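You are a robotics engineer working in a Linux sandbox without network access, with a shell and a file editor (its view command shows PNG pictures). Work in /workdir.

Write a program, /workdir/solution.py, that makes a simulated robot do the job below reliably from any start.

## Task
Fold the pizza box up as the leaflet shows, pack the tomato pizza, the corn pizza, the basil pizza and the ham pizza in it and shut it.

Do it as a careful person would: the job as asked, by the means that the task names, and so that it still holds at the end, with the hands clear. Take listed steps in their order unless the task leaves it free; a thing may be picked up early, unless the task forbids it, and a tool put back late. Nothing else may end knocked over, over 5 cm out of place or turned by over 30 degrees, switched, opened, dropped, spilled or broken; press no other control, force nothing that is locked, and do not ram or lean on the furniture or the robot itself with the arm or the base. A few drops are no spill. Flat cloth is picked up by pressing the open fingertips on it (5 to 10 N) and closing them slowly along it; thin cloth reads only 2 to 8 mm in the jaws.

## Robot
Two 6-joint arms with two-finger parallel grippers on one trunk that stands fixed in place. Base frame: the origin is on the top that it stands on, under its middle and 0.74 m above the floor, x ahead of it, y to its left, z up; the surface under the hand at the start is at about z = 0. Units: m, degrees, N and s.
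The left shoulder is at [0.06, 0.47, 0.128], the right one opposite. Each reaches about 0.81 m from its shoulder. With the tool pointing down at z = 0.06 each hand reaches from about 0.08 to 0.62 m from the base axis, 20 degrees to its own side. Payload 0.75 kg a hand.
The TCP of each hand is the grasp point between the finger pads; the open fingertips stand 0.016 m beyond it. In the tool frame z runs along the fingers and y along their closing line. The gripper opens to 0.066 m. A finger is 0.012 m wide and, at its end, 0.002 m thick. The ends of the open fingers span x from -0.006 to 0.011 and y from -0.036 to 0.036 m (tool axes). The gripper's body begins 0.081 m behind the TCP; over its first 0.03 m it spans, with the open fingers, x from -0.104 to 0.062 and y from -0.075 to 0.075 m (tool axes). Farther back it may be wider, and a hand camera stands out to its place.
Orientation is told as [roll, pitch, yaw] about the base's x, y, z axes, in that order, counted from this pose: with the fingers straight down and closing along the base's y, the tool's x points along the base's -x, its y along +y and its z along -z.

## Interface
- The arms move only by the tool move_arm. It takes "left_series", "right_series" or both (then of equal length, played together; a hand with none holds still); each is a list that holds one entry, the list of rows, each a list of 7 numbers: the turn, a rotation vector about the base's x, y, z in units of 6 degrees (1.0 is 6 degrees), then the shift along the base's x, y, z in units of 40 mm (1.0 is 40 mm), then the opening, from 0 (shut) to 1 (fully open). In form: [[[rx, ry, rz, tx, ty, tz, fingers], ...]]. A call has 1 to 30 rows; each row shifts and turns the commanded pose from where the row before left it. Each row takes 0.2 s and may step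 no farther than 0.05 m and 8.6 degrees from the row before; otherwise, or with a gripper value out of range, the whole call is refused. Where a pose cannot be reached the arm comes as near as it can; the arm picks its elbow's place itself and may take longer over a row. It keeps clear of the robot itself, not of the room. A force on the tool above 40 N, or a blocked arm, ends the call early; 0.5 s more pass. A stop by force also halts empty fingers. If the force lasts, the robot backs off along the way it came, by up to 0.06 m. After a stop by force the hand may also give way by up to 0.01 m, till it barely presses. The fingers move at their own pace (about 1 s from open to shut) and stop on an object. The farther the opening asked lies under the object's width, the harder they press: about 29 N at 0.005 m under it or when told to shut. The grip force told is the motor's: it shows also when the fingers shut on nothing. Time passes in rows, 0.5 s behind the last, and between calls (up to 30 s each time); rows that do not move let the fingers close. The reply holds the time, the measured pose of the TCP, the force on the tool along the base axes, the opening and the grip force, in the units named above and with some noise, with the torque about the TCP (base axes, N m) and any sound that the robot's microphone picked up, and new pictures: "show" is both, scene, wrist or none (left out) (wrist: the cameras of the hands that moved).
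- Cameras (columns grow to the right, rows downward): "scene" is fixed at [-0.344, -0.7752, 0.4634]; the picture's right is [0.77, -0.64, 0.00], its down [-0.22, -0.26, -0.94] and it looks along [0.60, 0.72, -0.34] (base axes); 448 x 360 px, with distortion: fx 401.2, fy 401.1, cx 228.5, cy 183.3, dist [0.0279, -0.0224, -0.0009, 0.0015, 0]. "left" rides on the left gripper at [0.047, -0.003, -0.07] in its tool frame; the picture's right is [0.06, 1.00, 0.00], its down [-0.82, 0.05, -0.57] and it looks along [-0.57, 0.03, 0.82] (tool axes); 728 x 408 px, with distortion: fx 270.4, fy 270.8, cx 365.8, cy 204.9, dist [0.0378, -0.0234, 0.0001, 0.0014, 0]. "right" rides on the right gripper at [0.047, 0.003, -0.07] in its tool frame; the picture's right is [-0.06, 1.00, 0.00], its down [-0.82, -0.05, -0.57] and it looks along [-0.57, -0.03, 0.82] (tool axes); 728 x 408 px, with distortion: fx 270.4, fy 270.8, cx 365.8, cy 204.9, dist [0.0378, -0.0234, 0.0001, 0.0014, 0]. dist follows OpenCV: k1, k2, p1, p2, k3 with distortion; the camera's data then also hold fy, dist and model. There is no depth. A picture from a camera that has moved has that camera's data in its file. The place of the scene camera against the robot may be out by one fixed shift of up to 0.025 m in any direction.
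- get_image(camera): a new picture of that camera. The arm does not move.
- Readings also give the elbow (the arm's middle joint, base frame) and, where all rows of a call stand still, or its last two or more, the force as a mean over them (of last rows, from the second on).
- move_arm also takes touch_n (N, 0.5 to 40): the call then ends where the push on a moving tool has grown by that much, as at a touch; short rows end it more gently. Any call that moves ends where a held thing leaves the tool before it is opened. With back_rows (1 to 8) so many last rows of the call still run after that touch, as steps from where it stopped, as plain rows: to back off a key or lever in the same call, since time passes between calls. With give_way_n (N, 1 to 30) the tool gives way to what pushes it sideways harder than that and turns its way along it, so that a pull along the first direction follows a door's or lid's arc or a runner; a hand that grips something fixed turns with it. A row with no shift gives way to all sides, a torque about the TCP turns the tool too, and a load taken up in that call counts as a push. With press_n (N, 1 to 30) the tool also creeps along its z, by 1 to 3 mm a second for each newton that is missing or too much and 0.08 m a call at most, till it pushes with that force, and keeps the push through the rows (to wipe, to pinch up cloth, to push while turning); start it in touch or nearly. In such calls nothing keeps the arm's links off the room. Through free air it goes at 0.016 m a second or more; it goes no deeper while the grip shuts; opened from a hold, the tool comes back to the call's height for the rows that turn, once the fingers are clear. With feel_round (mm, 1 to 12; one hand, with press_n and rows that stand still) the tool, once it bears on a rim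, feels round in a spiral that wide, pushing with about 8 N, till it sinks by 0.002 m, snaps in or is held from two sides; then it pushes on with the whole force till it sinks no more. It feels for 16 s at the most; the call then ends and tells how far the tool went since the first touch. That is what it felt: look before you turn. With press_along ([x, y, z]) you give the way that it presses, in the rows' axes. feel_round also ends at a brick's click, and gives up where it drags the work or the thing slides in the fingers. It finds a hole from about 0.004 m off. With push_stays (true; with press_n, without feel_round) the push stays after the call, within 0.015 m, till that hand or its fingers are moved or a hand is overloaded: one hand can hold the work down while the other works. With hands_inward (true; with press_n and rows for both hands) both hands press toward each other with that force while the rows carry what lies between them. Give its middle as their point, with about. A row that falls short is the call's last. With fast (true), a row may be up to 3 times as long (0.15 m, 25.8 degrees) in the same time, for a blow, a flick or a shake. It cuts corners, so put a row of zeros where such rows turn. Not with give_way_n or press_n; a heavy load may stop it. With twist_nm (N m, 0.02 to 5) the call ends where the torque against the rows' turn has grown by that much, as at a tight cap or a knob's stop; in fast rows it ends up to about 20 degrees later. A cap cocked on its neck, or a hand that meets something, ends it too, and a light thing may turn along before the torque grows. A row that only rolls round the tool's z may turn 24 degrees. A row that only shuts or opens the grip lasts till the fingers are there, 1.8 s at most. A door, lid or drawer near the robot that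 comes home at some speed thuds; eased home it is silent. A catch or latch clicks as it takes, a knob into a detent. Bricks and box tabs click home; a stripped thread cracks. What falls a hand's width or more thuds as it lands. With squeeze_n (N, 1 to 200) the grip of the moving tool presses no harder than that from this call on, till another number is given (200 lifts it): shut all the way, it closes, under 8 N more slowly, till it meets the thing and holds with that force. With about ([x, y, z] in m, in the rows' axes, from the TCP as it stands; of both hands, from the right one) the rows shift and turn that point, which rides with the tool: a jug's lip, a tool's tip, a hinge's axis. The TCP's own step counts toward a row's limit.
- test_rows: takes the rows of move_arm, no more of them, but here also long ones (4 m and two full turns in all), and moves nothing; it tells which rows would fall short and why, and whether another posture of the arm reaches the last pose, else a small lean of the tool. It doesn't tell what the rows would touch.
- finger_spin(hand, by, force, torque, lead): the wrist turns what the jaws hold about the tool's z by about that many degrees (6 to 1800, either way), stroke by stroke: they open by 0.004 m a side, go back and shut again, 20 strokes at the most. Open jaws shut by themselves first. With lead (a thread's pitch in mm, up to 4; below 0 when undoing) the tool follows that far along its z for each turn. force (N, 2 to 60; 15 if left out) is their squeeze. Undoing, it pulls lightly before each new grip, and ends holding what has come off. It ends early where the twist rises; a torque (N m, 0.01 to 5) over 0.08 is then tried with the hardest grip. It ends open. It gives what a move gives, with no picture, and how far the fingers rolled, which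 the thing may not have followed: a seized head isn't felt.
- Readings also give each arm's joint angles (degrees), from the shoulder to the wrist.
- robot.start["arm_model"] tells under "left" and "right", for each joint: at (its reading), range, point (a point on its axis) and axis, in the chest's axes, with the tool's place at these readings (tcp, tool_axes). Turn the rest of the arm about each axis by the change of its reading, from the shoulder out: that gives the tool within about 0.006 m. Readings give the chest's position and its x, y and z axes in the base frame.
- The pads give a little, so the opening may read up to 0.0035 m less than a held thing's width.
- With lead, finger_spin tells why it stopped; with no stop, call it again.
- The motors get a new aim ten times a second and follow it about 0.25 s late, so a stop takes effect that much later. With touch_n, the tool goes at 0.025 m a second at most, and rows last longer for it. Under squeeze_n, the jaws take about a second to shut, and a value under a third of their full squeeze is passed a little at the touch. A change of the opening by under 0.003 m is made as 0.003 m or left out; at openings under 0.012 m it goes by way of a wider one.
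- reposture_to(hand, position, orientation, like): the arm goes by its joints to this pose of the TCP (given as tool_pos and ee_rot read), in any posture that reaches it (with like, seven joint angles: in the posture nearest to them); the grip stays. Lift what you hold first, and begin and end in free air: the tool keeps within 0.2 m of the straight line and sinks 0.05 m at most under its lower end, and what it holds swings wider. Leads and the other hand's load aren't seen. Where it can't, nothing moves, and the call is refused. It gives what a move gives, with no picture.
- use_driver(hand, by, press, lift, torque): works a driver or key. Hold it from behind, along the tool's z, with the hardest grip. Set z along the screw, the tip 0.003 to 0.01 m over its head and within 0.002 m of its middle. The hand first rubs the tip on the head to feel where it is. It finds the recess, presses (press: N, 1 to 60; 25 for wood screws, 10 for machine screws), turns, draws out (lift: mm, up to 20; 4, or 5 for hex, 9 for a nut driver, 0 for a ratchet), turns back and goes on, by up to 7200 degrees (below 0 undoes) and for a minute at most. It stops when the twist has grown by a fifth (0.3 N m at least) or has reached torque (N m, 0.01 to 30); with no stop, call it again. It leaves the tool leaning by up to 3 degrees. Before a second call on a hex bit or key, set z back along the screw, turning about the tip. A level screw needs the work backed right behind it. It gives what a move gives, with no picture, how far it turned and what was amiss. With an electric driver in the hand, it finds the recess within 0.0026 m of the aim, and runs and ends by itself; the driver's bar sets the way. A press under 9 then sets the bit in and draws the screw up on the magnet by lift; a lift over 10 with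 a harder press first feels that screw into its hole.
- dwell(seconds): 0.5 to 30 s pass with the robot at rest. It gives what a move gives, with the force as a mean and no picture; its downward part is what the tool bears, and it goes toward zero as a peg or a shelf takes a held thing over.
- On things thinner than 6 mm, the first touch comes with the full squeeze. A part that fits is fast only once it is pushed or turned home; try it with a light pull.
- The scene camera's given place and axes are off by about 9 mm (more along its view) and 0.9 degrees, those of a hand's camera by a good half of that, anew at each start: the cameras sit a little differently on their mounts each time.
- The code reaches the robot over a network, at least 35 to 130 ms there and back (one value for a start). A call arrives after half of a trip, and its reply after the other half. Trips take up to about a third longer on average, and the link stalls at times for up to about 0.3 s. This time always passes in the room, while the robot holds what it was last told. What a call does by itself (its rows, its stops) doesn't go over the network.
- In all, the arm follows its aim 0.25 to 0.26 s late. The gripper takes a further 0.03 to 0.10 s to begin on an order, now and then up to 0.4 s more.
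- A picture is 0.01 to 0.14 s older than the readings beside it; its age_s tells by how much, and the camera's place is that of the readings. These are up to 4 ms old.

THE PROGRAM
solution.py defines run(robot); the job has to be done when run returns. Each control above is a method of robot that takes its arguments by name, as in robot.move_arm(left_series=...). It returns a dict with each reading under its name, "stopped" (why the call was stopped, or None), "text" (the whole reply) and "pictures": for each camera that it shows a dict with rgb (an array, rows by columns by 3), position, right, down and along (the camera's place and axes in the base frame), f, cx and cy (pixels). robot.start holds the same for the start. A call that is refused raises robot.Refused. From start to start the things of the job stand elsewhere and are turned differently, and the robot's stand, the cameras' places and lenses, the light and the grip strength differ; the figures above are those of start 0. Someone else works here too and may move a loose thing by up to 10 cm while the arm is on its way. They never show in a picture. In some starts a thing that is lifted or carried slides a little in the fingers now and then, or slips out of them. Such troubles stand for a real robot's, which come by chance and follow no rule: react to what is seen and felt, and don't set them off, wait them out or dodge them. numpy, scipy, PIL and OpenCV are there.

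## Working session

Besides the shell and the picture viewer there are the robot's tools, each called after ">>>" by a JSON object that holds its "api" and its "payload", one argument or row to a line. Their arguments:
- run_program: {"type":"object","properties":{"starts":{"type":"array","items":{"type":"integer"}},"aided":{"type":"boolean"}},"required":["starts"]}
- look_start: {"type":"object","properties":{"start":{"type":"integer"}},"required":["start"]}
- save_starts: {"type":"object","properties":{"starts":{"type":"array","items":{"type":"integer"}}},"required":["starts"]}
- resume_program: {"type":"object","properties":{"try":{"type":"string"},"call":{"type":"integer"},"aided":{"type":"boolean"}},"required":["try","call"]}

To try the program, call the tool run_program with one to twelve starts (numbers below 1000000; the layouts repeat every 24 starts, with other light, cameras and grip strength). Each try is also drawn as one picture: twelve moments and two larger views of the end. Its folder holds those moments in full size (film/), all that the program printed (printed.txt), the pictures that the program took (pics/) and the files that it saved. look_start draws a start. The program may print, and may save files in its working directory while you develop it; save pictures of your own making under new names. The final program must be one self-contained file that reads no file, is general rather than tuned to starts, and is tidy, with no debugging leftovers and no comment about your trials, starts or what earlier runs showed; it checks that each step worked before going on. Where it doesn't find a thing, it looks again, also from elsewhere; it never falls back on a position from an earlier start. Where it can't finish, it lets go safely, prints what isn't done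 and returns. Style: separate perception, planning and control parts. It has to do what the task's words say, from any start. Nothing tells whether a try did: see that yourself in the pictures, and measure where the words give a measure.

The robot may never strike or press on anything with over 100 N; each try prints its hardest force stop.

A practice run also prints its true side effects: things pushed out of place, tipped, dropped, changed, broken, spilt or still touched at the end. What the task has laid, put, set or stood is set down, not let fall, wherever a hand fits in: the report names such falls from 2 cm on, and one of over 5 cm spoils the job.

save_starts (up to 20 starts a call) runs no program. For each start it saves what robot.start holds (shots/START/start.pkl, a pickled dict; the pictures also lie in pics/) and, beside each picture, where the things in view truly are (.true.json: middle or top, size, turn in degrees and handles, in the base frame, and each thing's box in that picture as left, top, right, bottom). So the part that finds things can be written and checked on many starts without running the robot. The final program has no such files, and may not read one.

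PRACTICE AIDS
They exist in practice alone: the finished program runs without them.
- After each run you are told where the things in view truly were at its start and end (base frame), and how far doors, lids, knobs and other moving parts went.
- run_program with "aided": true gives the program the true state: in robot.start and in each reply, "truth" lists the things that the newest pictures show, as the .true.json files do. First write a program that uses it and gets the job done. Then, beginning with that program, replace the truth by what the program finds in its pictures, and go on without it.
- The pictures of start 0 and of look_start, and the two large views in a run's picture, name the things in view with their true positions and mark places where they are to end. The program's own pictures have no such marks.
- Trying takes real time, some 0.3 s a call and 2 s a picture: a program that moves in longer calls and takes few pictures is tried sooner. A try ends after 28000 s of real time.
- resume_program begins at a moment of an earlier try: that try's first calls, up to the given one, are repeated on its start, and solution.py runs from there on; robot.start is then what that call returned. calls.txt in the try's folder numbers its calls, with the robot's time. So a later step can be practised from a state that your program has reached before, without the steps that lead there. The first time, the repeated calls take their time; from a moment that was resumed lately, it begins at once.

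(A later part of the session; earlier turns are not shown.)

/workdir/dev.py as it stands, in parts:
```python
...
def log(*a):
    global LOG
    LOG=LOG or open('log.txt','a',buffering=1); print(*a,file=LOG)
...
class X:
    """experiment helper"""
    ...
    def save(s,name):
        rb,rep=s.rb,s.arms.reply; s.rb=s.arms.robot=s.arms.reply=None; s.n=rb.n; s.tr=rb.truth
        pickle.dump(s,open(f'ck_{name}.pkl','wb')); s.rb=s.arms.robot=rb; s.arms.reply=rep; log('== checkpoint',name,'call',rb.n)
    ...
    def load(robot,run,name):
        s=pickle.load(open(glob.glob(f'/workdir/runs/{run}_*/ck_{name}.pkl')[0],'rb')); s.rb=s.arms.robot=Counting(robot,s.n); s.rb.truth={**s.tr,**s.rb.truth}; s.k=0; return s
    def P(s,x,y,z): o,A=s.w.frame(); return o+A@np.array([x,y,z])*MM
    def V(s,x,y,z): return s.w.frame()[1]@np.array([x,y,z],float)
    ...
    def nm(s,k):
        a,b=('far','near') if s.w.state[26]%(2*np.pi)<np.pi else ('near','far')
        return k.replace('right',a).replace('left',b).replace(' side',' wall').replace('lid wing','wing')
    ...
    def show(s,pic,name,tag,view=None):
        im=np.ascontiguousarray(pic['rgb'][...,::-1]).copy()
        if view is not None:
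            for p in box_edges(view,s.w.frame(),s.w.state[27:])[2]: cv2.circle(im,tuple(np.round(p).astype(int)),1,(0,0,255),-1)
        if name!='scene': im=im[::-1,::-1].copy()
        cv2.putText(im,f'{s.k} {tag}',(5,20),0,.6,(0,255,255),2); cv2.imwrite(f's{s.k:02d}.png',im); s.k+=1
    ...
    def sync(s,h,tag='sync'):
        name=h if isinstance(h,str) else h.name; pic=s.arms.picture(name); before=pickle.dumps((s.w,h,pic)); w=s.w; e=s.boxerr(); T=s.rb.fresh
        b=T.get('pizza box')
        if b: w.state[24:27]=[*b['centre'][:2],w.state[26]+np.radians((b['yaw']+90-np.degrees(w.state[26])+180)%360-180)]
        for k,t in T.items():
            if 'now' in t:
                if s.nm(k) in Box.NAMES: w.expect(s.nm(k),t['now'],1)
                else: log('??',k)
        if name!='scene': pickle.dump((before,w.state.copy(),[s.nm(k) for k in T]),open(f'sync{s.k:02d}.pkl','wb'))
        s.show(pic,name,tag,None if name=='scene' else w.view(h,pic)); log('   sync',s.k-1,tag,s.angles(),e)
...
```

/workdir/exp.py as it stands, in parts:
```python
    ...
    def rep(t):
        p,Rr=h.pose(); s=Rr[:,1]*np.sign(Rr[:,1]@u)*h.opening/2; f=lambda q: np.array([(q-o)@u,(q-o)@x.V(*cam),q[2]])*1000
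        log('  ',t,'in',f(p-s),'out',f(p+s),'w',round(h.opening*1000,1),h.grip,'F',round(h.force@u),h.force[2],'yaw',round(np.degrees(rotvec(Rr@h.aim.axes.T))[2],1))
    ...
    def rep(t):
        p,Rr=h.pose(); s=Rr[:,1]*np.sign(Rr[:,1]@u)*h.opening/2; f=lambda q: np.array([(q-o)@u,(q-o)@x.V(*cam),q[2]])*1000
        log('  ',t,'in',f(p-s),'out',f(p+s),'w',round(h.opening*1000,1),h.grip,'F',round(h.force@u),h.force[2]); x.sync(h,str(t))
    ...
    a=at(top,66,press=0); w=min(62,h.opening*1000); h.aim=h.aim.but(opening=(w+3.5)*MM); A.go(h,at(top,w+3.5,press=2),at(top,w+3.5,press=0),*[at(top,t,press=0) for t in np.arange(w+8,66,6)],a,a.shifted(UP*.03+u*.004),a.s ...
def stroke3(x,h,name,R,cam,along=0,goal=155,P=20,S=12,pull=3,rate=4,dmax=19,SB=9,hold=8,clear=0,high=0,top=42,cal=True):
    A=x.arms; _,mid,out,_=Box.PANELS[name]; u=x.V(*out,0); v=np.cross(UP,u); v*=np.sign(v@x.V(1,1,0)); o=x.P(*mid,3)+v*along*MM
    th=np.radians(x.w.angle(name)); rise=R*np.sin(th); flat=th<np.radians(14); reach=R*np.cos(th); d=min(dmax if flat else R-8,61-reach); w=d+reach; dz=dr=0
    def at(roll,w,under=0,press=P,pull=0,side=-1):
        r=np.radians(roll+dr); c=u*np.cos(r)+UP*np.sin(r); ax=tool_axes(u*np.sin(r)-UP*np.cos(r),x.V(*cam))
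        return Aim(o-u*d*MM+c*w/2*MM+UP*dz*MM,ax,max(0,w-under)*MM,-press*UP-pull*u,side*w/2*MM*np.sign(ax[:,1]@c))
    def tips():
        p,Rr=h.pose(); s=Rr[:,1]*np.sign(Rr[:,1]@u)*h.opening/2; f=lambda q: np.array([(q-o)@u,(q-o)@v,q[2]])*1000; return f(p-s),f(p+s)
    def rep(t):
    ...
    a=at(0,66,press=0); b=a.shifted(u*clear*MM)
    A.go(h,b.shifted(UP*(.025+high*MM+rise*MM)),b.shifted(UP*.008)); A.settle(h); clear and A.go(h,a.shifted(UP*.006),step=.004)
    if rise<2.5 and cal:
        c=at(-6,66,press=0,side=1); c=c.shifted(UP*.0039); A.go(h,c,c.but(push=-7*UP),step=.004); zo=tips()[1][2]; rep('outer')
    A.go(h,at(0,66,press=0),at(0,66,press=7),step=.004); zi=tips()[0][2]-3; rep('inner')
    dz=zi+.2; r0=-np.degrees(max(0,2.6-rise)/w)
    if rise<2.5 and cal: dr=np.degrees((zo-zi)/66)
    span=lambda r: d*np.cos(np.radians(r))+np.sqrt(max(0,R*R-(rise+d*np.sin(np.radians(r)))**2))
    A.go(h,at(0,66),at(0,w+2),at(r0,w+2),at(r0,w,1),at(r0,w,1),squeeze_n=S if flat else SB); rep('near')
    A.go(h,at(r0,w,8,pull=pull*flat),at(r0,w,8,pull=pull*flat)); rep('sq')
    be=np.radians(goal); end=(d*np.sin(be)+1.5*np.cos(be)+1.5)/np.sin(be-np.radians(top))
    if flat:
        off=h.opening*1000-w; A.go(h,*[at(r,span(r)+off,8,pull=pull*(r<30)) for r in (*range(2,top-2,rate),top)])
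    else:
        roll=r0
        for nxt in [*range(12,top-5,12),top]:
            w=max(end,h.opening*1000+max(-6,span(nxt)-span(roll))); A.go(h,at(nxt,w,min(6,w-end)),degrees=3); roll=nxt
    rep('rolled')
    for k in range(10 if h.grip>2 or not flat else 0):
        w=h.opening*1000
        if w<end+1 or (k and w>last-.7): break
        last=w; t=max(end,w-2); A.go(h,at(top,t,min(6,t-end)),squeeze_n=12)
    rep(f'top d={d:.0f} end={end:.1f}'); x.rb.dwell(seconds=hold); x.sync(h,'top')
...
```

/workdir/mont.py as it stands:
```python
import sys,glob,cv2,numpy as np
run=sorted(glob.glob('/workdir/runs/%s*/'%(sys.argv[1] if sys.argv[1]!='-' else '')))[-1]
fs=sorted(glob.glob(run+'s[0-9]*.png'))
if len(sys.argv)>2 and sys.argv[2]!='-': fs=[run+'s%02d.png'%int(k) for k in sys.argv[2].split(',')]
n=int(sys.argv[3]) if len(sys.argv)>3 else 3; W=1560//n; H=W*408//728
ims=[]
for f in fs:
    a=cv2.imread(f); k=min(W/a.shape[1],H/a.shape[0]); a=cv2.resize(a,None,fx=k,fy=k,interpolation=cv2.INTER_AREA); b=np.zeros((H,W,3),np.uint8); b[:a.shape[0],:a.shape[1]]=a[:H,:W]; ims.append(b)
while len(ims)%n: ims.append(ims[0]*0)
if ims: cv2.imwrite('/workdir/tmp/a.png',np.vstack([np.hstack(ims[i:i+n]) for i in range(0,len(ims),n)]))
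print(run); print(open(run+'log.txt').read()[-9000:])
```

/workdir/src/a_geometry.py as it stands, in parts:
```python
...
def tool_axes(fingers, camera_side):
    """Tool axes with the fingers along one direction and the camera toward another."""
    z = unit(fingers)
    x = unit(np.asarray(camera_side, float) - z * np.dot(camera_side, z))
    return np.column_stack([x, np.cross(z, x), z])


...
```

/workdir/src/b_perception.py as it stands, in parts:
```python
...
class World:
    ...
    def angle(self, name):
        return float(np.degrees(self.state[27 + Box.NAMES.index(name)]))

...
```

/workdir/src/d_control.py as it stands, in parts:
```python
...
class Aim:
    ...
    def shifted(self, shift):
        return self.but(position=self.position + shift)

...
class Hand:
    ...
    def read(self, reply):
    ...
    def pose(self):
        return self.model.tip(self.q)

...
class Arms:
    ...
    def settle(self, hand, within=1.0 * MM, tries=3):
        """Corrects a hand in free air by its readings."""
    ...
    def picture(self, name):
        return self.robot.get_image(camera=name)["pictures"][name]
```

```bash
cd /workdir; cat > solution.py <<'E'
import sys; sys.path.insert(0,'/workdir')
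from exp import *
def run(robot):
    x=X.load(robot,'060','lid'); A=x.arms; F,L=x.F,x.L; h=L; ONLY[:]=['back wall','wing']; L.bias*=0
    def ang():
        A.picture(h.name); return [t['now'] for k,t in x.rb.fresh.items() if x.nm(k)=='near wing'][0]
    def trial(r0,P,S,d=14,pull=3):
        u=x.V(-1,0,0); o=x.P(-82,230,3); w=d+40.5
        def at(roll,w,under=0,press=P,pull=0):
            r=np.radians(roll); c=u*np.cos(r)+UP*np.sin(r); ax=tool_axes(u*np.sin(r)-UP*np.cos(r),x.V(0,1,0))
            return Aim(o-u*d*MM+c*w/2*MM,ax,max(0,w-under)*MM,-press*UP-pull*u,-w/2*MM*np.sign(ax[:,1]@c))
        def st():
            p,R=h.pose(); e=R[:,1]*np.sign(R[:,1]@u)*h.opening/2; M=np.array(A.reply[h.name+'_moment'])@np.cross(u,UP)
            return 'in %.1f out %.1f/%.1f g%.0f F%.0f l%.0f'%((p-e-o)@u*1000,(p+e-o)@u*1000,(p+e)[2]*1000,h.grip,h.force[2],(M-.016*h.force@u)/max(h.force[2],1)*1000)
        a=at(0,66,press=0); A.go(h,a.shifted(UP*.03),a.shifted(UP*.008)); A.settle(h); A.go(h,at(0,w+3,press=3),at(0,w+3),at(r0,w+3),step=.004,squeeze_n=S)
        A.go(h,at(r0,w,1),at(r0,w,7,pull=pull),at(r0,w,7,pull=pull)); out=[st(),ang()]
        for r in (0,3,6): A.go(h,at(r,w,7,pull=pull),degrees=1.5); out+=[ang()]
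        out+=[st()]; x.rb.dwell(seconds=3); out+=[ang()]
        A.go(h,at(0,w,7),at(0,w+4),at(0,w+4,press=0),a.shifted(UP*.03)); log((r0,P,S),*out,'rest',ang()); x.sync(h)
    for t in ((-2.2,20,12),(-3.6,20,12),(-3.6,28,12),(-3.6,20,7),(-2.2,20,7),(-2.2,20,4),(-2.9,20,9),(-4.5,24,9)): trial(*t)
E
```

```text
(no output)
```

>>> {"api": "resume_program", "payload": {
  "try": "060_start0",
  "call": 403,
  "aided": true
}}

```text
start 0: the program ran to its end; ended at 915 s after 139 calls; force stops 0; side effects: none; picture: runs/069_start0/film.png
truly, at the start (base frame, m): pizza box middle [0.188, 0.071, 0.002], turned 29.0 degrees; tomato pizza middle [0.112, -0.203, 0.021], turned -85.0 degrees; pizza box inside top [0.187, 0.072, 0.003], turned 29.0 degrees; corn pizza middle [0.115, -0.297, 0.021], turned -2.0 degrees; basil pizza middle [0.219, -0.292, 0.021], turned 94.0 degrees; ham pizza middle [0.215, -0.198, 0.021], turned 179.0 degrees; pizza box right lid wing middle [0.164, 0.322, 0.002], turned to 0.0 degrees (shut 90.0, open 0.0); wooden serving board middle [0.165, -0.247, 0.006], turned -88.0 degrees; pizza box right back ear middle [0.229, 0.227, 0.002], turned to 0.0 degrees (shut 90.0, open 0.0); leaflet middle [0.462, 0.102, 0.133], turned -88.0 degrees
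truly, at the end (base frame, m): pizza box middle [0.193, 0.021, 0.002], turned -4.0 degrees; tomato pizza middle [0.112, -0.203, 0.021], turned -85.0 degrees; pizza box inside top [0.193, 0.022, 0.003], turned -4.0 degrees; corn pizza middle [0.115, -0.297, 0.021], turned -2.0 degrees; basil pizza middle [0.219, -0.292, 0.021], turned 94.0 degrees; ham pizza middle [0.215, -0.198, 0.021], turned 179.0 degrees; pizza box left lid wing middle [0.109, 0.259, 0.002], turned to 1.5 degrees (shut 90.0, open 0.0); pizza box lid middle [0.21, 0.248, 0.002], turned to 0.0 degrees (shut 90.0, open 0.0); pizza box lid flap middle [0.216, 0.335, 0.022], turned to 87.9 degrees (shut 90.0, open 0.0); pizza box left back ear middle [0.141, 0.114, 0.027], turned to 88.3 degrees (shut 90.0, open 0.0); pizza box back wall middle [0.202, 0.137, 0.002], turned to -0.0 degrees (shut 90.0, open 0.0); wooden serving board middle [0.165, -0.247, 0.006], turned -88.0 degrees; pizza box right lid wing middle [0.311, 0.244, 0.002], turned to 0.4 degrees (shut 90.0, open 0.0); pizza box right back ear middle [0.258, 0.105, 0.026], turned to 87.5 degrees (shut 90.0, open 0.0); pizza box left side middle [0.106, 0.027, 0.027], turned to 88.9 degrees (shut 90.0, open 0.0); pizza box wall top middle [0.187, -0.068, 0.052], turned to 83.1 degrees (shut 90.0, open 0.0)
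truly, parts that move: pizza box right lid wing turns from 90 (shut) to 0 (open) degrees: 0 at the start, 0 to 0.4 on the way, 0.4 at the end; pizza box right back ear turns from 90 (shut) to 0 (open) degrees: 0 at the start, 0 to 87.6 on the way, 87.5 at the end; pizza box lid flap turns from 90 (shut) to 0 (open) degrees: 88 at the start, 87.9 to 88 on the way, 87.9 at the end; pizza box lid turns from 90 (shut) to 0 (open) degrees: 0.2 at the start, 0 to 0.2 on the way, 0 at the end; pizza box left lid wing turns from 90 (shut) to 0 (open) degrees: 0.2 at the start, 0.1 to 12.3 on the way, 1.5 at the end; pizza box back wall turns from 90 (shut) to 0 (open) degrees: -0.2 at the start, -0.2 to -0 on the way, -0 at the end; pizza box left back ear turns from 90 (shut) to 0 (open) degrees: 88.4 at the start, 88.3 to 88.4 on the way, 88.3 at the end; pizza box wall top turns from 90 (shut) to 0 (open) degrees: 83.4 at the start, 83.1 to 83.4 on the way, 83.1 at the end
```

```bash
cd /workdir; python3 mont.py - - | cut -c1-170 | grep -v sync
```

```text
/workdir/runs/069_start0/
(-2.2, 20, 12) in -11.6 out 38.6/0.5 g8 F24 l-26 0.4 2.4 6.3 10.1 in -11.6 out 37.9/7.5 g7 F24 l-31 10.2 rest 1.2
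(-3.6, 20, 12) in -9.0 out 41.1/-0.5 g8 F16 l-8 1.2 4.9 8.8 12.2 in -9.0 out 40.5/7.7 g6 F17 l-36 12.3 rest 0.1
(-3.6, 28, 12) in -10.0 out 43.9/-0.4 g10 F30 l0 0.3 4.5 8.0 12.1 in -10.1 out 42.4/8.1 g10 F28 l-33 12.1 rest 0.9
(-3.6, 20, 7) in -10.6 out 44.1/-0.4 g7 F28 l10 0.9 4.5 8.3 12.3 in -10.6 out 40.4/7.8 g5 F21 l-39 12.3 rest 0.6
(-2.2, 20, 7) in -12.8 out 39.2/0.2 g8 F13 l-23 0.5 2.7 6.6 10.3 in -12.7 out 38.7/7.4 g6 F17 l-39 10.3 rest 0.8
(-2.2, 20, 4) in -12.9 out 38.8/0.5 g3 F19 l-22 0.8 3.1 6.2 0.7 in -12.5 out 33.7/7.1 g0 F13 l-22 0.7 rest 0.7
(-2.9, 20, 9) in -12.5 out 42.1/-0.5 g7 F16 l-31 0.8 4.4 8.3 11.9 in -12.5 out 41.5/7.8 g8 F18 l-39 11.9 rest 0.4
(-4.5, 24, 9) in -5.3 out 44.0/-0.5 g3 F18 l27 0.4 2.7 2.0 2.0 in -5.4 out 41.0/7.3 g0 F19 l-25 1.9 rest 1.5
```

```bash
cd /workdir; python3 - <<'E'
s=open('exp.py').read()
s=s.replace("A.go(h,at(0,66),at(0,w+2),at(r0,w+2),at(r0,w,1),at(r0,w,1),squeeze_n=S if flat else SB)","A.go(h,at(0,66),at(r0,66),at(r0,w,1),at(r0,w,1),squeeze_n=S if flat else SB)")
s=s.replace("""off=h.opening*1000-w; A.go(h,*[at(r,span(r)+off,8,pull=pull*(r<30)) for r in (*range(2,top-2,rate),top)])""",
"""off=h.opening*1000-w
        for rs in (np.arange(r0+1,18,rate),(*np.arange(18,top-1,2),top)):
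            A.go(h,*[at(r,span(r)+off,8+max(0,off),pull=pull*(r<30)) for r in rs]); rep(round(rs[-1]))""").replace("pull=3,rate=4,dmax=19","pull=3,rate=1,dmax=19")
open('exp.py','w').write(s)
s=open('dev.py').read()
s=s.replace("""        for k,t in T.items():
            if 'now' in t:""","""        for k in ('lid','back wall','front wall'):
            if b and k in T and b['tilt']==0 and np.hypot(*(np.array(T[k]['centre'])-b['centre'])[:2])>.2:
                v=np.array(T[k]['centre'])-b['centre']; w.state[26]+=(np.arctan2(v[1],v[0])-w.state[26]+np.pi/2)%np.pi-np.pi/2; break
        for k,t in T.items():
            if 'now' in t:""")
open('dev.py','w').write(s)
E
cat > solution.py <<'E'
import sys; sys.path.insert(0,'/workdir')
from exp import *
def run(robot):
    x=X.load(robot,'060','lid'); A=x.arms; F,L=x.F,x.L; h=L; ONLY[:]=['back wall','wing']; L.bias*=0; x.sync(L)
    for n,cam,along,goal in (('far wing',(0,1,0),0,88),('near wing',(0,1,0),0,88)):
        for k in range(3):
            a=x.w.angle(n)
            if a>goal: break
            stroke3(x,L,n,42,cam,along,160); x.sync(L,n)
        x.save(n[:3])
E
```

```text
(no output)
```

>>> {"api": "resume_program", "payload": {
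  "try": "060_start0",
  "call": 403,
  "aided": true
}}

```text
start 0: the program ran to its end; ended at 959 s after 75 calls; force stops 0; side effects: none; picture: runs/070_start0/film.png
truly, at the start (base frame, m): pizza box middle [0.188, 0.071, 0.002], turned 29.0 degrees; tomato pizza middle [0.112, -0.203, 0.021], turned -85.0 degrees; pizza box inside top [0.187, 0.072, 0.003], turned 29.0 degrees; corn pizza middle [0.115, -0.297, 0.021], turned -2.0 degrees; basil pizza middle [0.219, -0.292, 0.021], turned 94.0 degrees; ham pizza middle [0.215, -0.198, 0.021], turned 179.0 degrees; pizza box right lid wing middle [0.164, 0.322, 0.002], turned to 0.0 degrees (shut 90.0, open 0.0); wooden serving board middle [0.165, -0.247, 0.006], turned -88.0 degrees; pizza box right back ear middle [0.229, 0.227, 0.002], turned to 0.0 degrees (shut 90.0, open 0.0); leaflet middle [0.462, 0.102, 0.133], turned -88.0 degrees
truly, at the end (base frame, m): pizza box middle [0.195, 0.022, 0.002], turned -3.0 degrees; tomato pizza middle [0.112, -0.203, 0.021], turned -85.0 degrees; pizza box inside top [0.195, 0.024, 0.003], turned -3.0 degrees; corn pizza middle [0.115, -0.297, 0.021], turned -2.0 degrees; basil pizza middle [0.219, -0.292, 0.021], turned 94.0 degrees; ham pizza middle [0.215, -0.198, 0.021], turned 179.0 degrees; pizza box left lid wing middle [0.105, 0.259, 0.002], turned to 0.2 degrees (shut 90.0, open 0.0); pizza box lid middle [0.206, 0.25, 0.002], turned to 0.0 degrees (shut 90.0, open 0.0); pizza box lid flap middle [0.21, 0.337, 0.022], turned to 87.9 degrees (shut 90.0, open 0.0); pizza box left back ear middle [0.141, 0.114, 0.027], turned to 88.3 degrees (shut 90.0, open 0.0); pizza box back wall middle [0.201, 0.139, 0.002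], turned to -0.0 degrees (shut 90.0, open 0.0); wooden serving board middle [0.165, -0.247, 0.006], turned -88.0 degrees; pizza box right back ear middle [0.258, 0.109, 0.026], turned to 87.5 degrees (shut 90.0, open 0.0); pizza box right lid wing middle [0.308, 0.249, 0.002], turned to 0.3 degrees (shut 90.0, open 0.0); pizza box left side middle [0.108, 0.027, 0.027], turned to 88.8 degrees (shut 90.0, open 0.0); pizza box wall top middle [0.191, -0.066, 0.052], turned to 83.0 degrees (shut 90.0, open 0.0)
truly, parts that move: pizza box right lid wing turns from 90 (shut) to 0 (open) degrees: 0 at the start, 0 to 0.4 on the way, 0.3 at the end; pizza box right back ear turns from 90 (shut) to 0 (open) degrees: 0 at the start, 0 to 87.6 on the way, 87.5 at the end; pizza box lid flap turns from 90 (shut) to 0 (open) degrees: 88 at the start, 87.9 to 88 on the way, 87.9 at the end; pizza box lid turns from 90 (shut) to 0 (open) degrees: 0.2 at the start, 0 to 0.2 on the way, 0 at the end; pizza box left lid wing turns from 90 (shut) to 0 (open) degrees: 0.2 at the start, 0.2 to 0.2 on the way, 0.2 at the end; pizza box back wall turns from 90 (shut) to 0 (open) degrees: -0.2 at the start, -0.2 to -0 on the way, -0 at the end; pizza box left back ear turns from 90 (shut) to 0 (open) degrees: 88.4 at the start, 88.3 to 88.4 on the way, 88.3 at the end; pizza box wall top turns from 90 (shut) to 0 (open) degrees: 83.4 at the start, 83 to 83.4 on the way, 83 at the end
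```

```bash
cd /workdir; python3 mont.py - - | cut -c1-170 | grep -v -e outer -e inner -e rolled
```

```text
/workdir/runs/070_start0/
   sync 0 sync {} box [0.  0.  0.5] 0.0 tilt 0
   near in [-18.9   1.5   2.5] out [43.4  1.4  1. ] w 62.3 6.4 F 0 18.2 lever -26
   sq in [-18.7   1.5   2.5] out [43.1  1.5  0.8] w 61.9 10.5 F 1 17.4 lever -11
   18 in [-19.    1.8   2.9] out [31.   2.2 18.7] w 52.4 0.0 F -4 23.2 lever -22
   42 in [-19.    2.5   3.2] out [14.9  2.5 33.1] w 45.2 0.1 F -5 16.4 lever -11
   top d=19 end=7.5 in [-19.    2.5   3.2] out [14.9  2.5 33.1] w 45.2 0.1 F -5 16.4 lever -11
   sync 1 top {} box [ 1.  -1.   0.5] 0.3 tilt 0
   sync 2 far wing {} box [1.  0.  0.5] 0.3 tilt 0
   near in [-18.5  -0.    2.7] out [43.   0.2  0.6] w 61.6 7.8 F 1 15.0 lever -15
   sq in [-18.4  -0.    2.7] out [43.1  0.1  0.6] w 61.6 10.8 F 3 15.6 lever -21
   18 in [-18.6   0.3   2.9] out [31.2  0.7 18.2] w 52.1 0.1 F -1 14.3 lever -26
   42 in [-19.2   1.1   3.3] out [15.8  1.3 34.2] w 46.7 0.0 F -6 17.3 lever -10
   top d=19 end=7.5 in [-19.2   1.1   3.3] out [15.8  1.3 34.2] w 46.7 0.0 F -6 17.3 lever -10
   sync 3 top {} box [0.  0.  0.5] 0.3 tilt 0
   sync 4 far wing {} box [0.  0.  0.5] 0.3 tilt 0
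   near in [-19.4  -1.3   2.7] out [43.3 -1.5  0.6] w 62.7 8.1 F 1 15.0 lever -9
   sq in [-19.2  -1.3   2.7] out [43.1 -1.5  0.6] w 62.3 10.8 F 4 15.6 lever -17
   18 in [-20.2  -0.5   2.8] out [29.3 -0.5 18. ] w 51.7 0.0 F -1 16.9 lever -23
   42 in [-20.7   0.2   3.1] out [14.7  0.1 34.2] w 47.1 0.0 F -6 17.7 lever -10
   top d=19 end=7.5 in [-20.7   0.2   3.1] out [14.7  0.1 34.2] w 47.1 0.0 F -6 17.7 lever -10
   sync 5 top {} box [1.  0.  0.5] 0.5 tilt 0
   sync 6 far wing {} box [ 1.  -1.   0.5] 0.3 tilt 0
== checkpoint far call 444
   near in [-19.3   0.5   2.2] out [42.3  0.   0.3] w 61.6 0.1 F 1 15.4 lever -31
   sq in [-19.1   0.2   2. ] out [40.2 -0.1  0.1] w 59.3 10.9 F 3 18.3 lever -24
   18 in [-18.8  -0.    2.8] out [29.4  0.  18. ] w 50.5 0.0 F 0 12.4 lever -26
   42 in [-19.1  -0.2   3.6] out [14.7 -0.2 33.7] w 45.2 0.0 F -1 16.9 lever -9
   top d=19 end=7.5 in [-19.1  -0.2   3.6] out [14.7 -0.2 33.7] w 45.2 0.0 F -1 16.9 lever -9
   sync 7 top {} box [-1.  -0.   0.5] 0.3 tilt 0
   sync 8 near wing {} box [ 0.  -1.   0.5] 0.3 tilt 0
   near in [-20.4   0.9   2.3] out [40.8  0.4  0.2] w 61.2 0.1 F 0 18.6 lever -31
   sq in [-20.2   0.9   2.3] out [39.8  0.5  0.2] w 60.0 11.1 F 2 19.6 lever -26
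   18 in [-19.9   0.6   2.6] out [28.6  0.7 17.9] w 50.9 0.1 F 2 15.1 lever -23
   42 in [-19.7   0.1   3.7] out [14.2  0.1 33.7] w 45.2 0.0 F 1 14.2 lever -9
   top d=19 end=7.5 in [-19.7   0.1   3.7] out [14.2  0.1 33.7] w 45.2 0.0 F 1 14.2 lever -9
   sync 9 top {} box [0.  0.  0.5] 0.5 tilt 0
   sync 10 near wing {} box [0.  0.  0.5] -0.7 tilt 0
   near in [-17.9  -0.2   2.3] out [43.3 -0.2  0.1] w 61.2 0.8 F -1 14.8 lever -31
   sq in [-17.6   0.1   2.2] out [40.1  0.1  0. ] w 57.8 10.3 F -1 12.5 lever -30
   18 in [-17.2  -0.4   2.8] out [29.3 -0.3 16.9] w 48.6 0.0 F 2 10.7 lever -29
   42 in [-17.   -0.6   3.6] out [15.2 -0.5 31.9] w 42.9 0.0 F 0 13.1 lever -13
   top d=19 end=7.5 in [-17.   -0.6   3.6] out [15.2 -0.5 31.9] w 42.9 0.0 F 0 13.1 lever -13
   sync 11 top {} box [-1.  -0.   0.5] -0.5 tilt 0
   sync 12 near wing {} box [ 1.  -1.   0.5] -0.5 tilt 0
== checkpoint nea call 478
```

```bash
cd /workdir; cat > solution.py <<'E'
import sys; sys.path.insert(0,'/workdir')
from exp import *
def run(robot):
    x=X.load(robot,'060','lid'); A=x.arms; F,L=x.F,x.L; h=L; ONLY[:]=['back wall','wing']; L.bias*=0; x.sync(L)
    def ang():
        A.picture(h.name); return [t['now'] for k,t in x.rb.fresh.items() if x.nm(k)=='near wing'][0]
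    def trial(d,vary,rs,r0=-2.4,P=20,S=12,pull=3,under=8):
        u=x.V(-1,0,0); o=x.P(-82,230,3); w=d+41.5
        def at(roll,w,under=0,press=P,pull=0):
            r=np.radians(roll); c=u*np.cos(r)+UP*np.sin(r); ax=tool_axes(u*np.sin(r)-UP*np.cos(r),x.V(0,1,0))
            return Aim(o-u*d*MM+c*w/2*MM,ax,max(0,w-under)*MM,-press*UP-pull*u,-w/2*MM*np.sign(ax[:,1]@c))
        def st():
            p,R=h.pose(); e=R[:,1]*np.sign(R[:,1]@u)*h.opening/2
            return 'in %.1f out %.1f/%.1f g%.0f F%.0f'%((p-e-o)@u*1000,(p+e-o)@u*1000,(p+e)[2]*1000,h.grip,h.force[2])
        a=at(0,66,press=0); A.go(h,a.shifted(UP*.03),a.shifted(UP*.008)); A.settle(h); A.go(h,at(0,66,press=3),at(0,66),at(r0,66),step=.004,squeeze_n=S)
        A.go(h,at(r0,w,1),at(r0,w,under,pull=pull),at(r0,w,under,pull=pull)); out=[st(),ang()]; k=0
        for seq in rs:
            A.go(h,*[at(r,w,under+vary*(r+3),pull=pull) for r in seq]); out+=[ang()]
        out+=[st()]
        A.go(h,at(0,w,under),at(0,66),at(0,66,press=0),a.shifted(UP*.03)); log((d,vary,len(rs)),*out,'rest',ang()); x.sync(h)
    many=[(-1,0),(1.5,3),(4,5)]; one=[(-1,0,1,2,3,4,5)]
    for t in ((14,0,many),(19,0,many),(14,0,one),(19,0,one),(14,.02,one),(14,-.02,one),(14,.5,one),(14,.5,many)): trial(*t)
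E
```

```text
(no output)
```

>>> {"api": "resume_program", "payload": {
  "try": "060_start0",
  "call": 403,
  "aided": true
}}

```text
start 0: the program ran to its end; ended at 871 s after 102 calls; force stops 0; side effects: none; picture: runs/071_start0/film.png
truly, at the start (base frame, m): pizza box middle [0.188, 0.071, 0.002], turned 29.0 degrees; tomato pizza middle [0.112, -0.203, 0.021], turned -85.0 degrees; pizza box inside top [0.187, 0.072, 0.003], turned 29.0 degrees; corn pizza middle [0.115, -0.297, 0.021], turned -2.0 degrees; basil pizza middle [0.219, -0.292, 0.021], turned 94.0 degrees; ham pizza middle [0.215, -0.198, 0.021], turned 179.0 degrees; pizza box right lid wing middle [0.164, 0.322, 0.002], turned to 0.0 degrees (shut 90.0, open 0.0); wooden serving board middle [0.165, -0.247, 0.006], turned -88.0 degrees; pizza box right back ear middle [0.229, 0.227, 0.002], turned to 0.0 degrees (shut 90.0, open 0.0); leaflet middle [0.462, 0.102, 0.133], turned -88.0 degrees
truly, at the end (base frame, m): pizza box middle [0.191, 0.029, 0.002], turned -3.0 degrees; tomato pizza middle [0.112, -0.203, 0.021], turned -85.0 degrees; pizza box inside top [0.191, 0.03, 0.003], turned -3.0 degrees; corn pizza middle [0.115, -0.297, 0.021], turned -2.0 degrees; basil pizza middle [0.219, -0.292, 0.021], turned 94.0 degrees; ham pizza middle [0.215, -0.198, 0.021], turned 179.0 degrees; pizza box left lid wing middle [0.1, 0.264, 0.002], turned to 0.3 degrees (shut 90.0, open 0.0); pizza box lid middle [0.201, 0.257, 0.002], turned to 0.0 degrees (shut 90.0, open 0.0); pizza box lid flap middle [0.205, 0.344, 0.022], turned to 87.9 degrees (shut 90.0, open 0.0); pizza box left back ear middle [0.136, 0.12, 0.027], turned to 88.4 degrees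 (shut 90.0, open 0.0); pizza box back wall middle [0.196, 0.145, 0.002], turned to -0.0 degrees (shut 90.0, open 0.0); wooden serving board middle [0.165, -0.247, 0.006], turned -88.0 degrees; pizza box right back ear middle [0.253, 0.115, 0.026], turned to 87.5 degrees (shut 90.0, open 0.0); pizza box right lid wing middle [0.303, 0.256, 0.002], turned to 0.4 degrees (shut 90.0, open 0.0); pizza box left side middle [0.104, 0.032, 0.027], turned to 88.9 degrees (shut 90.0, open 0.0); pizza box wall top middle [0.187, -0.06, 0.052], turned to 83.2 degrees (shut 90.0, open 0.0)
truly, parts that move: pizza box right lid wing turns from 90 (shut) to 0 (open) degrees: 0 at the start, 0 to 0.4 on the way, 0.4 at the end; pizza box right back ear turns from 90 (shut) to 0 (open) degrees: 0 at the start, 0 to 87.6 on the way, 87.5 at the end; pizza box lid flap turns from 90 (shut) to 0 (open) degrees: 88 at the start, 87.9 to 88 on the way, 87.9 at the end; pizza box lid turns from 90 (shut) to 0 (open) degrees: 0.2 at the start, 0 to 0.2 on the way, 0 at the end; pizza box left lid wing turns from 90 (shut) to 0 (open) degrees: 0.2 at the start, 0.1 to 10.8 on the way, 0.3 at the end; pizza box back wall turns from 90 (shut) to 0 (open) degrees: -0.2 at the start, -0.2 to -0 on the way, -0 at the end; pizza box left back ear turns from 90 (shut) to 0 (open) degrees: 88.4 at the start, 88.4 to 88.4 on the way, 88.4 at the end; pizza box wall top turns from 90 (shut) to 0 (open) degrees: 83.4 at the start, 83.2 to 83.4 on the way, 83.2 at the end
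```

```bash
cd /workdir; python3 mont.py - - | cut -c1-170 | grep -v sync
```

```text
/workdir/runs/071_start0/
(14, 0, 3) in -12.4 out 40.4/-0.1 g11 F14 0.2 3.4 7.3 9.4 in -12.5 out 39.7/6.8 g10 F15 rest 0.6
(19, 0, 3) in -17.6 out 39.7/-0.3 g11 F20 0.6 3.8 8.1 10.7 in -17.6 out 38.8/7.0 g13 F17 rest 0.5
(14, 0, 1) in -12.3 out 39.8/0.1 g11 F17 0.5 9.6 in -12.2 out 39.4/6.5 g13 F19 rest 0.8
(19, 0, 1) in -16.3 out 41.0/-0.4 g11 F14 0.9 10.4 in -14.7 out 40.3/6.9 g7 F9 rest 0.1
(14, 0.02, 1) in -13.5 out 40.1/0.1 g11 F14 0.3 9.7 in -13.3 out 39.4/6.7 g10 F16 rest 0.7
(14, -0.02, 1) in -13.4 out 39.8/0.1 g9 F19 0.7 10.1 in -13.3 out 39.3/6.9 g10 F20 rest 1.5
(14, 0.5, 1) in -13.6 out 39.5/-0.1 g11 F18 1.4 10.8 in -13.5 out 39.1/6.6 g10 F20 rest 0.5
(14, 0.5, 3) in -12.2 out 40.2/0.0 g11 F13 0.6 3.7 7.4 9.8 in -11.9 out 39.6/6.9 g10 F14 rest 0.3
```

```bash
cd /workdir; cat > solution.py <<'E'
import sys; sys.path.insert(0,'/workdir')
from exp import *
def run(robot):
    x=X.load(robot,'060','lid'); A=x.arms; F,L=x.F,x.L; h=L; ONLY[:]=['back wall','wing']; L.bias*=0; x.sync(L)
    def trial(s,d,S,r0=-2.4,P=20,pull=3,under=8):
        n='near wing' if s<0 else 'far wing'
        def ang():
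            pic=A.picture(h.name); x.show(pic,h.name,''); return [t['now'] for k,t in x.rb.fresh.items() if x.nm(k)==n][0]
        u=x.V(s,0,0); o=x.P(s*82,230,3); w=d+41.5
        def at(roll,w,under=0,press=P,pull=0):
            r=np.radians(roll); c=u*np.cos(r)+UP*np.sin(r); ax=tool_axes(u*np.sin(r)-UP*np.cos(r),x.V(0,1,0))
            return Aim(o-u*d*MM+c*w/2*MM,ax,max(0,w-under)*MM,-press*UP-pull*u,-w/2*MM*np.sign(ax[:,1]@c))
        def st():
            p,R=h.pose(); e=R[:,1]*np.sign(R[:,1]@u)*h.opening/2
            return 'in %.1f/%.1f out %.1f/%.1f g%.0f F%.0f,%.0f M%.2f'%((p-e-o)@u*1000,(p-e)[2]*1000,(p+e-o)@u*1000,(p+e)[2]*1000,h.grip,h.force@u,h.force[2],np.array(A.reply[h.name+'_moment'])@np.cross(u,UP))
        a=at(0,66,press=0); A.go(h,a.shifted(UP*.03),a.shifted(UP*.008)); A.settle(h); A.go(h,at(0,66,press=3),at(0,66),at(r0,66),step=.004,squeeze_n=S)
        A.go(h,at(r0,w,1),at(r0,w,under,pull=pull),at(r0,w,under,pull=pull)); log((s,d,S),st(),ang())
        for r in (2,6,8,10,12,14,17,20):
            A.go(h,at(r,w,under,pull=pull),degrees=1.05); log('   ',r,st(),ang())
            if h.grip<1: break
        A.go(h,at(r,66),at(r,66,press=0),at(r,66,press=0).shifted(UP*.05)); log('rest',ang()); x.sync(h)
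    for t in ((-1,19,12),(1,19,18)): trial(*t)
E
```

```text
(no output)
```

>>> {"api": "resume_program", "payload": {
  "try": "060_start0",
  "call": 403,
  "aided": true
}}

```text
start 0: the program ran to its end; ended at 808 s after 40 calls; force stops 0; side effects: none; picture: runs/072_start0/film.png
truly, at the start (base frame, m): pizza box middle [0.188, 0.071, 0.002], turned 29.0 degrees; tomato pizza middle [0.112, -0.203, 0.021], turned -85.0 degrees; pizza box inside top [0.187, 0.072, 0.003], turned 29.0 degrees; corn pizza middle [0.115, -0.297, 0.021], turned -2.0 degrees; basil pizza middle [0.219, -0.292, 0.021], turned 94.0 degrees; ham pizza middle [0.215, -0.198, 0.021], turned 179.0 degrees; pizza box right lid wing middle [0.164, 0.322, 0.002], turned to 0.0 degrees (shut 90.0, open 0.0); wooden serving board middle [0.165, -0.247, 0.006], turned -88.0 degrees; pizza box right back ear middle [0.229, 0.227, 0.002], turned to 0.0 degrees (shut 90.0, open 0.0); leaflet middle [0.462, 0.102, 0.133], turned -88.0 degrees
truly, at the end (base frame, m): pizza box middle [0.19, 0.026, 0.002], turned -1.0 degrees; tomato pizza middle [0.112, -0.203, 0.021], turned -85.0 degrees; pizza box inside top [0.19, 0.028, 0.003], turned -1.0 degrees; corn pizza middle [0.115, -0.297, 0.021], turned -2.0 degrees; basil pizza middle [0.219, -0.292, 0.021], turned 94.0 degrees; ham pizza middle [0.215, -0.198, 0.021], turned 179.0 degrees; pizza box right lid wing middle [0.296, 0.255, 0.005], turned to 9.5 degrees (shut 90.0, open 0.0); pizza box lid middle [0.194, 0.254, 0.002], turned to 0.1 degrees (shut 90.0, open 0.0); pizza box lid flap middle [0.196, 0.341, 0.022], turned to 87.9 degrees (shut 90.0, open 0.0); pizza box right back ear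 middle [0.25, 0.114, 0.026], turned to 87.5 degrees (shut 90.0, open 0.0); pizza box back wall middle [0.192, 0.143, 0.002], turned to -0.1 degrees (shut 90.0, open 0.0); wooden serving board middle [0.165, -0.247, 0.006], turned -88.0 degrees; pizza box left lid wing middle [0.093, 0.26, 0.002], turned to 0.3 degrees (shut 90.0, open 0.0); pizza box left back ear middle [0.133, 0.116, 0.027], turned to 88.4 degrees (shut 90.0, open 0.0); leaflet middle [0.467, 0.101, 0.133], turned -89.0 degrees; pizza box right side middle [0.276, 0.024, 0.027], turned to 90.1 degrees (shut 90.0, open 0.0)
truly, parts that move: pizza box right lid wing turns from 90 (shut) to 0 (open) degrees: 0 at the start, 0 to 30.1 on the way, 9.5 at the end; pizza box right back ear turns from 90 (shut) to 0 (open) degrees: 0 at the start, 0 to 87.6 on the way, 87.5 at the end; pizza box lid flap turns from 90 (shut) to 0 (open) degrees: 88 at the start, 87.9 to 88 on the way, 87.9 at the end; pizza box lid turns from 90 (shut) to 0 (open) degrees: 0.2 at the start, 0.1 to 0.2 on the way, 0.1 at the end; pizza box left lid wing turns from 90 (shut) to 0 (open) degrees: 0.2 at the start, 0.1 to 11.8 on the way, 0.3 at the end; pizza box back wall turns from 90 (shut) to 0 (open) degrees: -0.2 at the start, -0.2 to -0.1 on the way, -0.1 at the end; pizza box left back ear turns from 90 (shut) to 0 (open) degrees: 88.4 at the start, 88.4 to 88.4 on the way, 88.4 at the end; pizza box wall top turns from 90 (shut) to 0 (open) degrees: 83.4 at the start, 83.4 to 83.4 on the way, 83.4 at the end
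```

```bash
cd /workdir; python3 mont.py - - | cut -c1-170 | grep -v sync
```

```text
/workdir/runs/072_start0/
(-1, 19, 12) in -18.1/2.1 out 40.3/-0.4 g11 F1,15 M-0.28 0.1
    2 in -18.2/2.5 out 39.9/4.2 g10 F1,14 M-0.61 5.9
    6 in -18.2/2.6 out 39.3/8.5 g11 F0,13 M-0.61 11.8
    8 in -17.8/2.2 out 35.3/9.5 g0 F-0,17 M-0.45 0.1
rest 0.3
(1, 19, 18) in -14.2/2.7 out 41.9/0.8 g12 F5,14 M-0.31 1.5
    2 in -15.4/2.6 out 40.5/4.4 g11 F5,14 M-0.45 6.8
    6 in -16.5/2.7 out 39.1/8.3 g10 F4,15 M-0.58 12.1
    8 in -16.2/2.6 out 38.8/10.0 g9 F3,17 M-0.64 14.6
    10 in -16.5/2.7 out 38.2/12.1 g9 F3,16 M-0.63 17.4
    12 in -16.7/2.8 out 37.3/14.0 g8 F4,17 M-0.62 20.1
    14 in -16.6/2.7 out 36.5/15.9 g7 F4,14 M-0.45 23.1
    17 in -17.2/3.0 out 34.8/18.5 g6 F2,16 M-0.54 26.8
    20 in -18.5/2.9 out 32.5/20.9 g5 F3,13 M-0.43 30.1
rest 9.5
```

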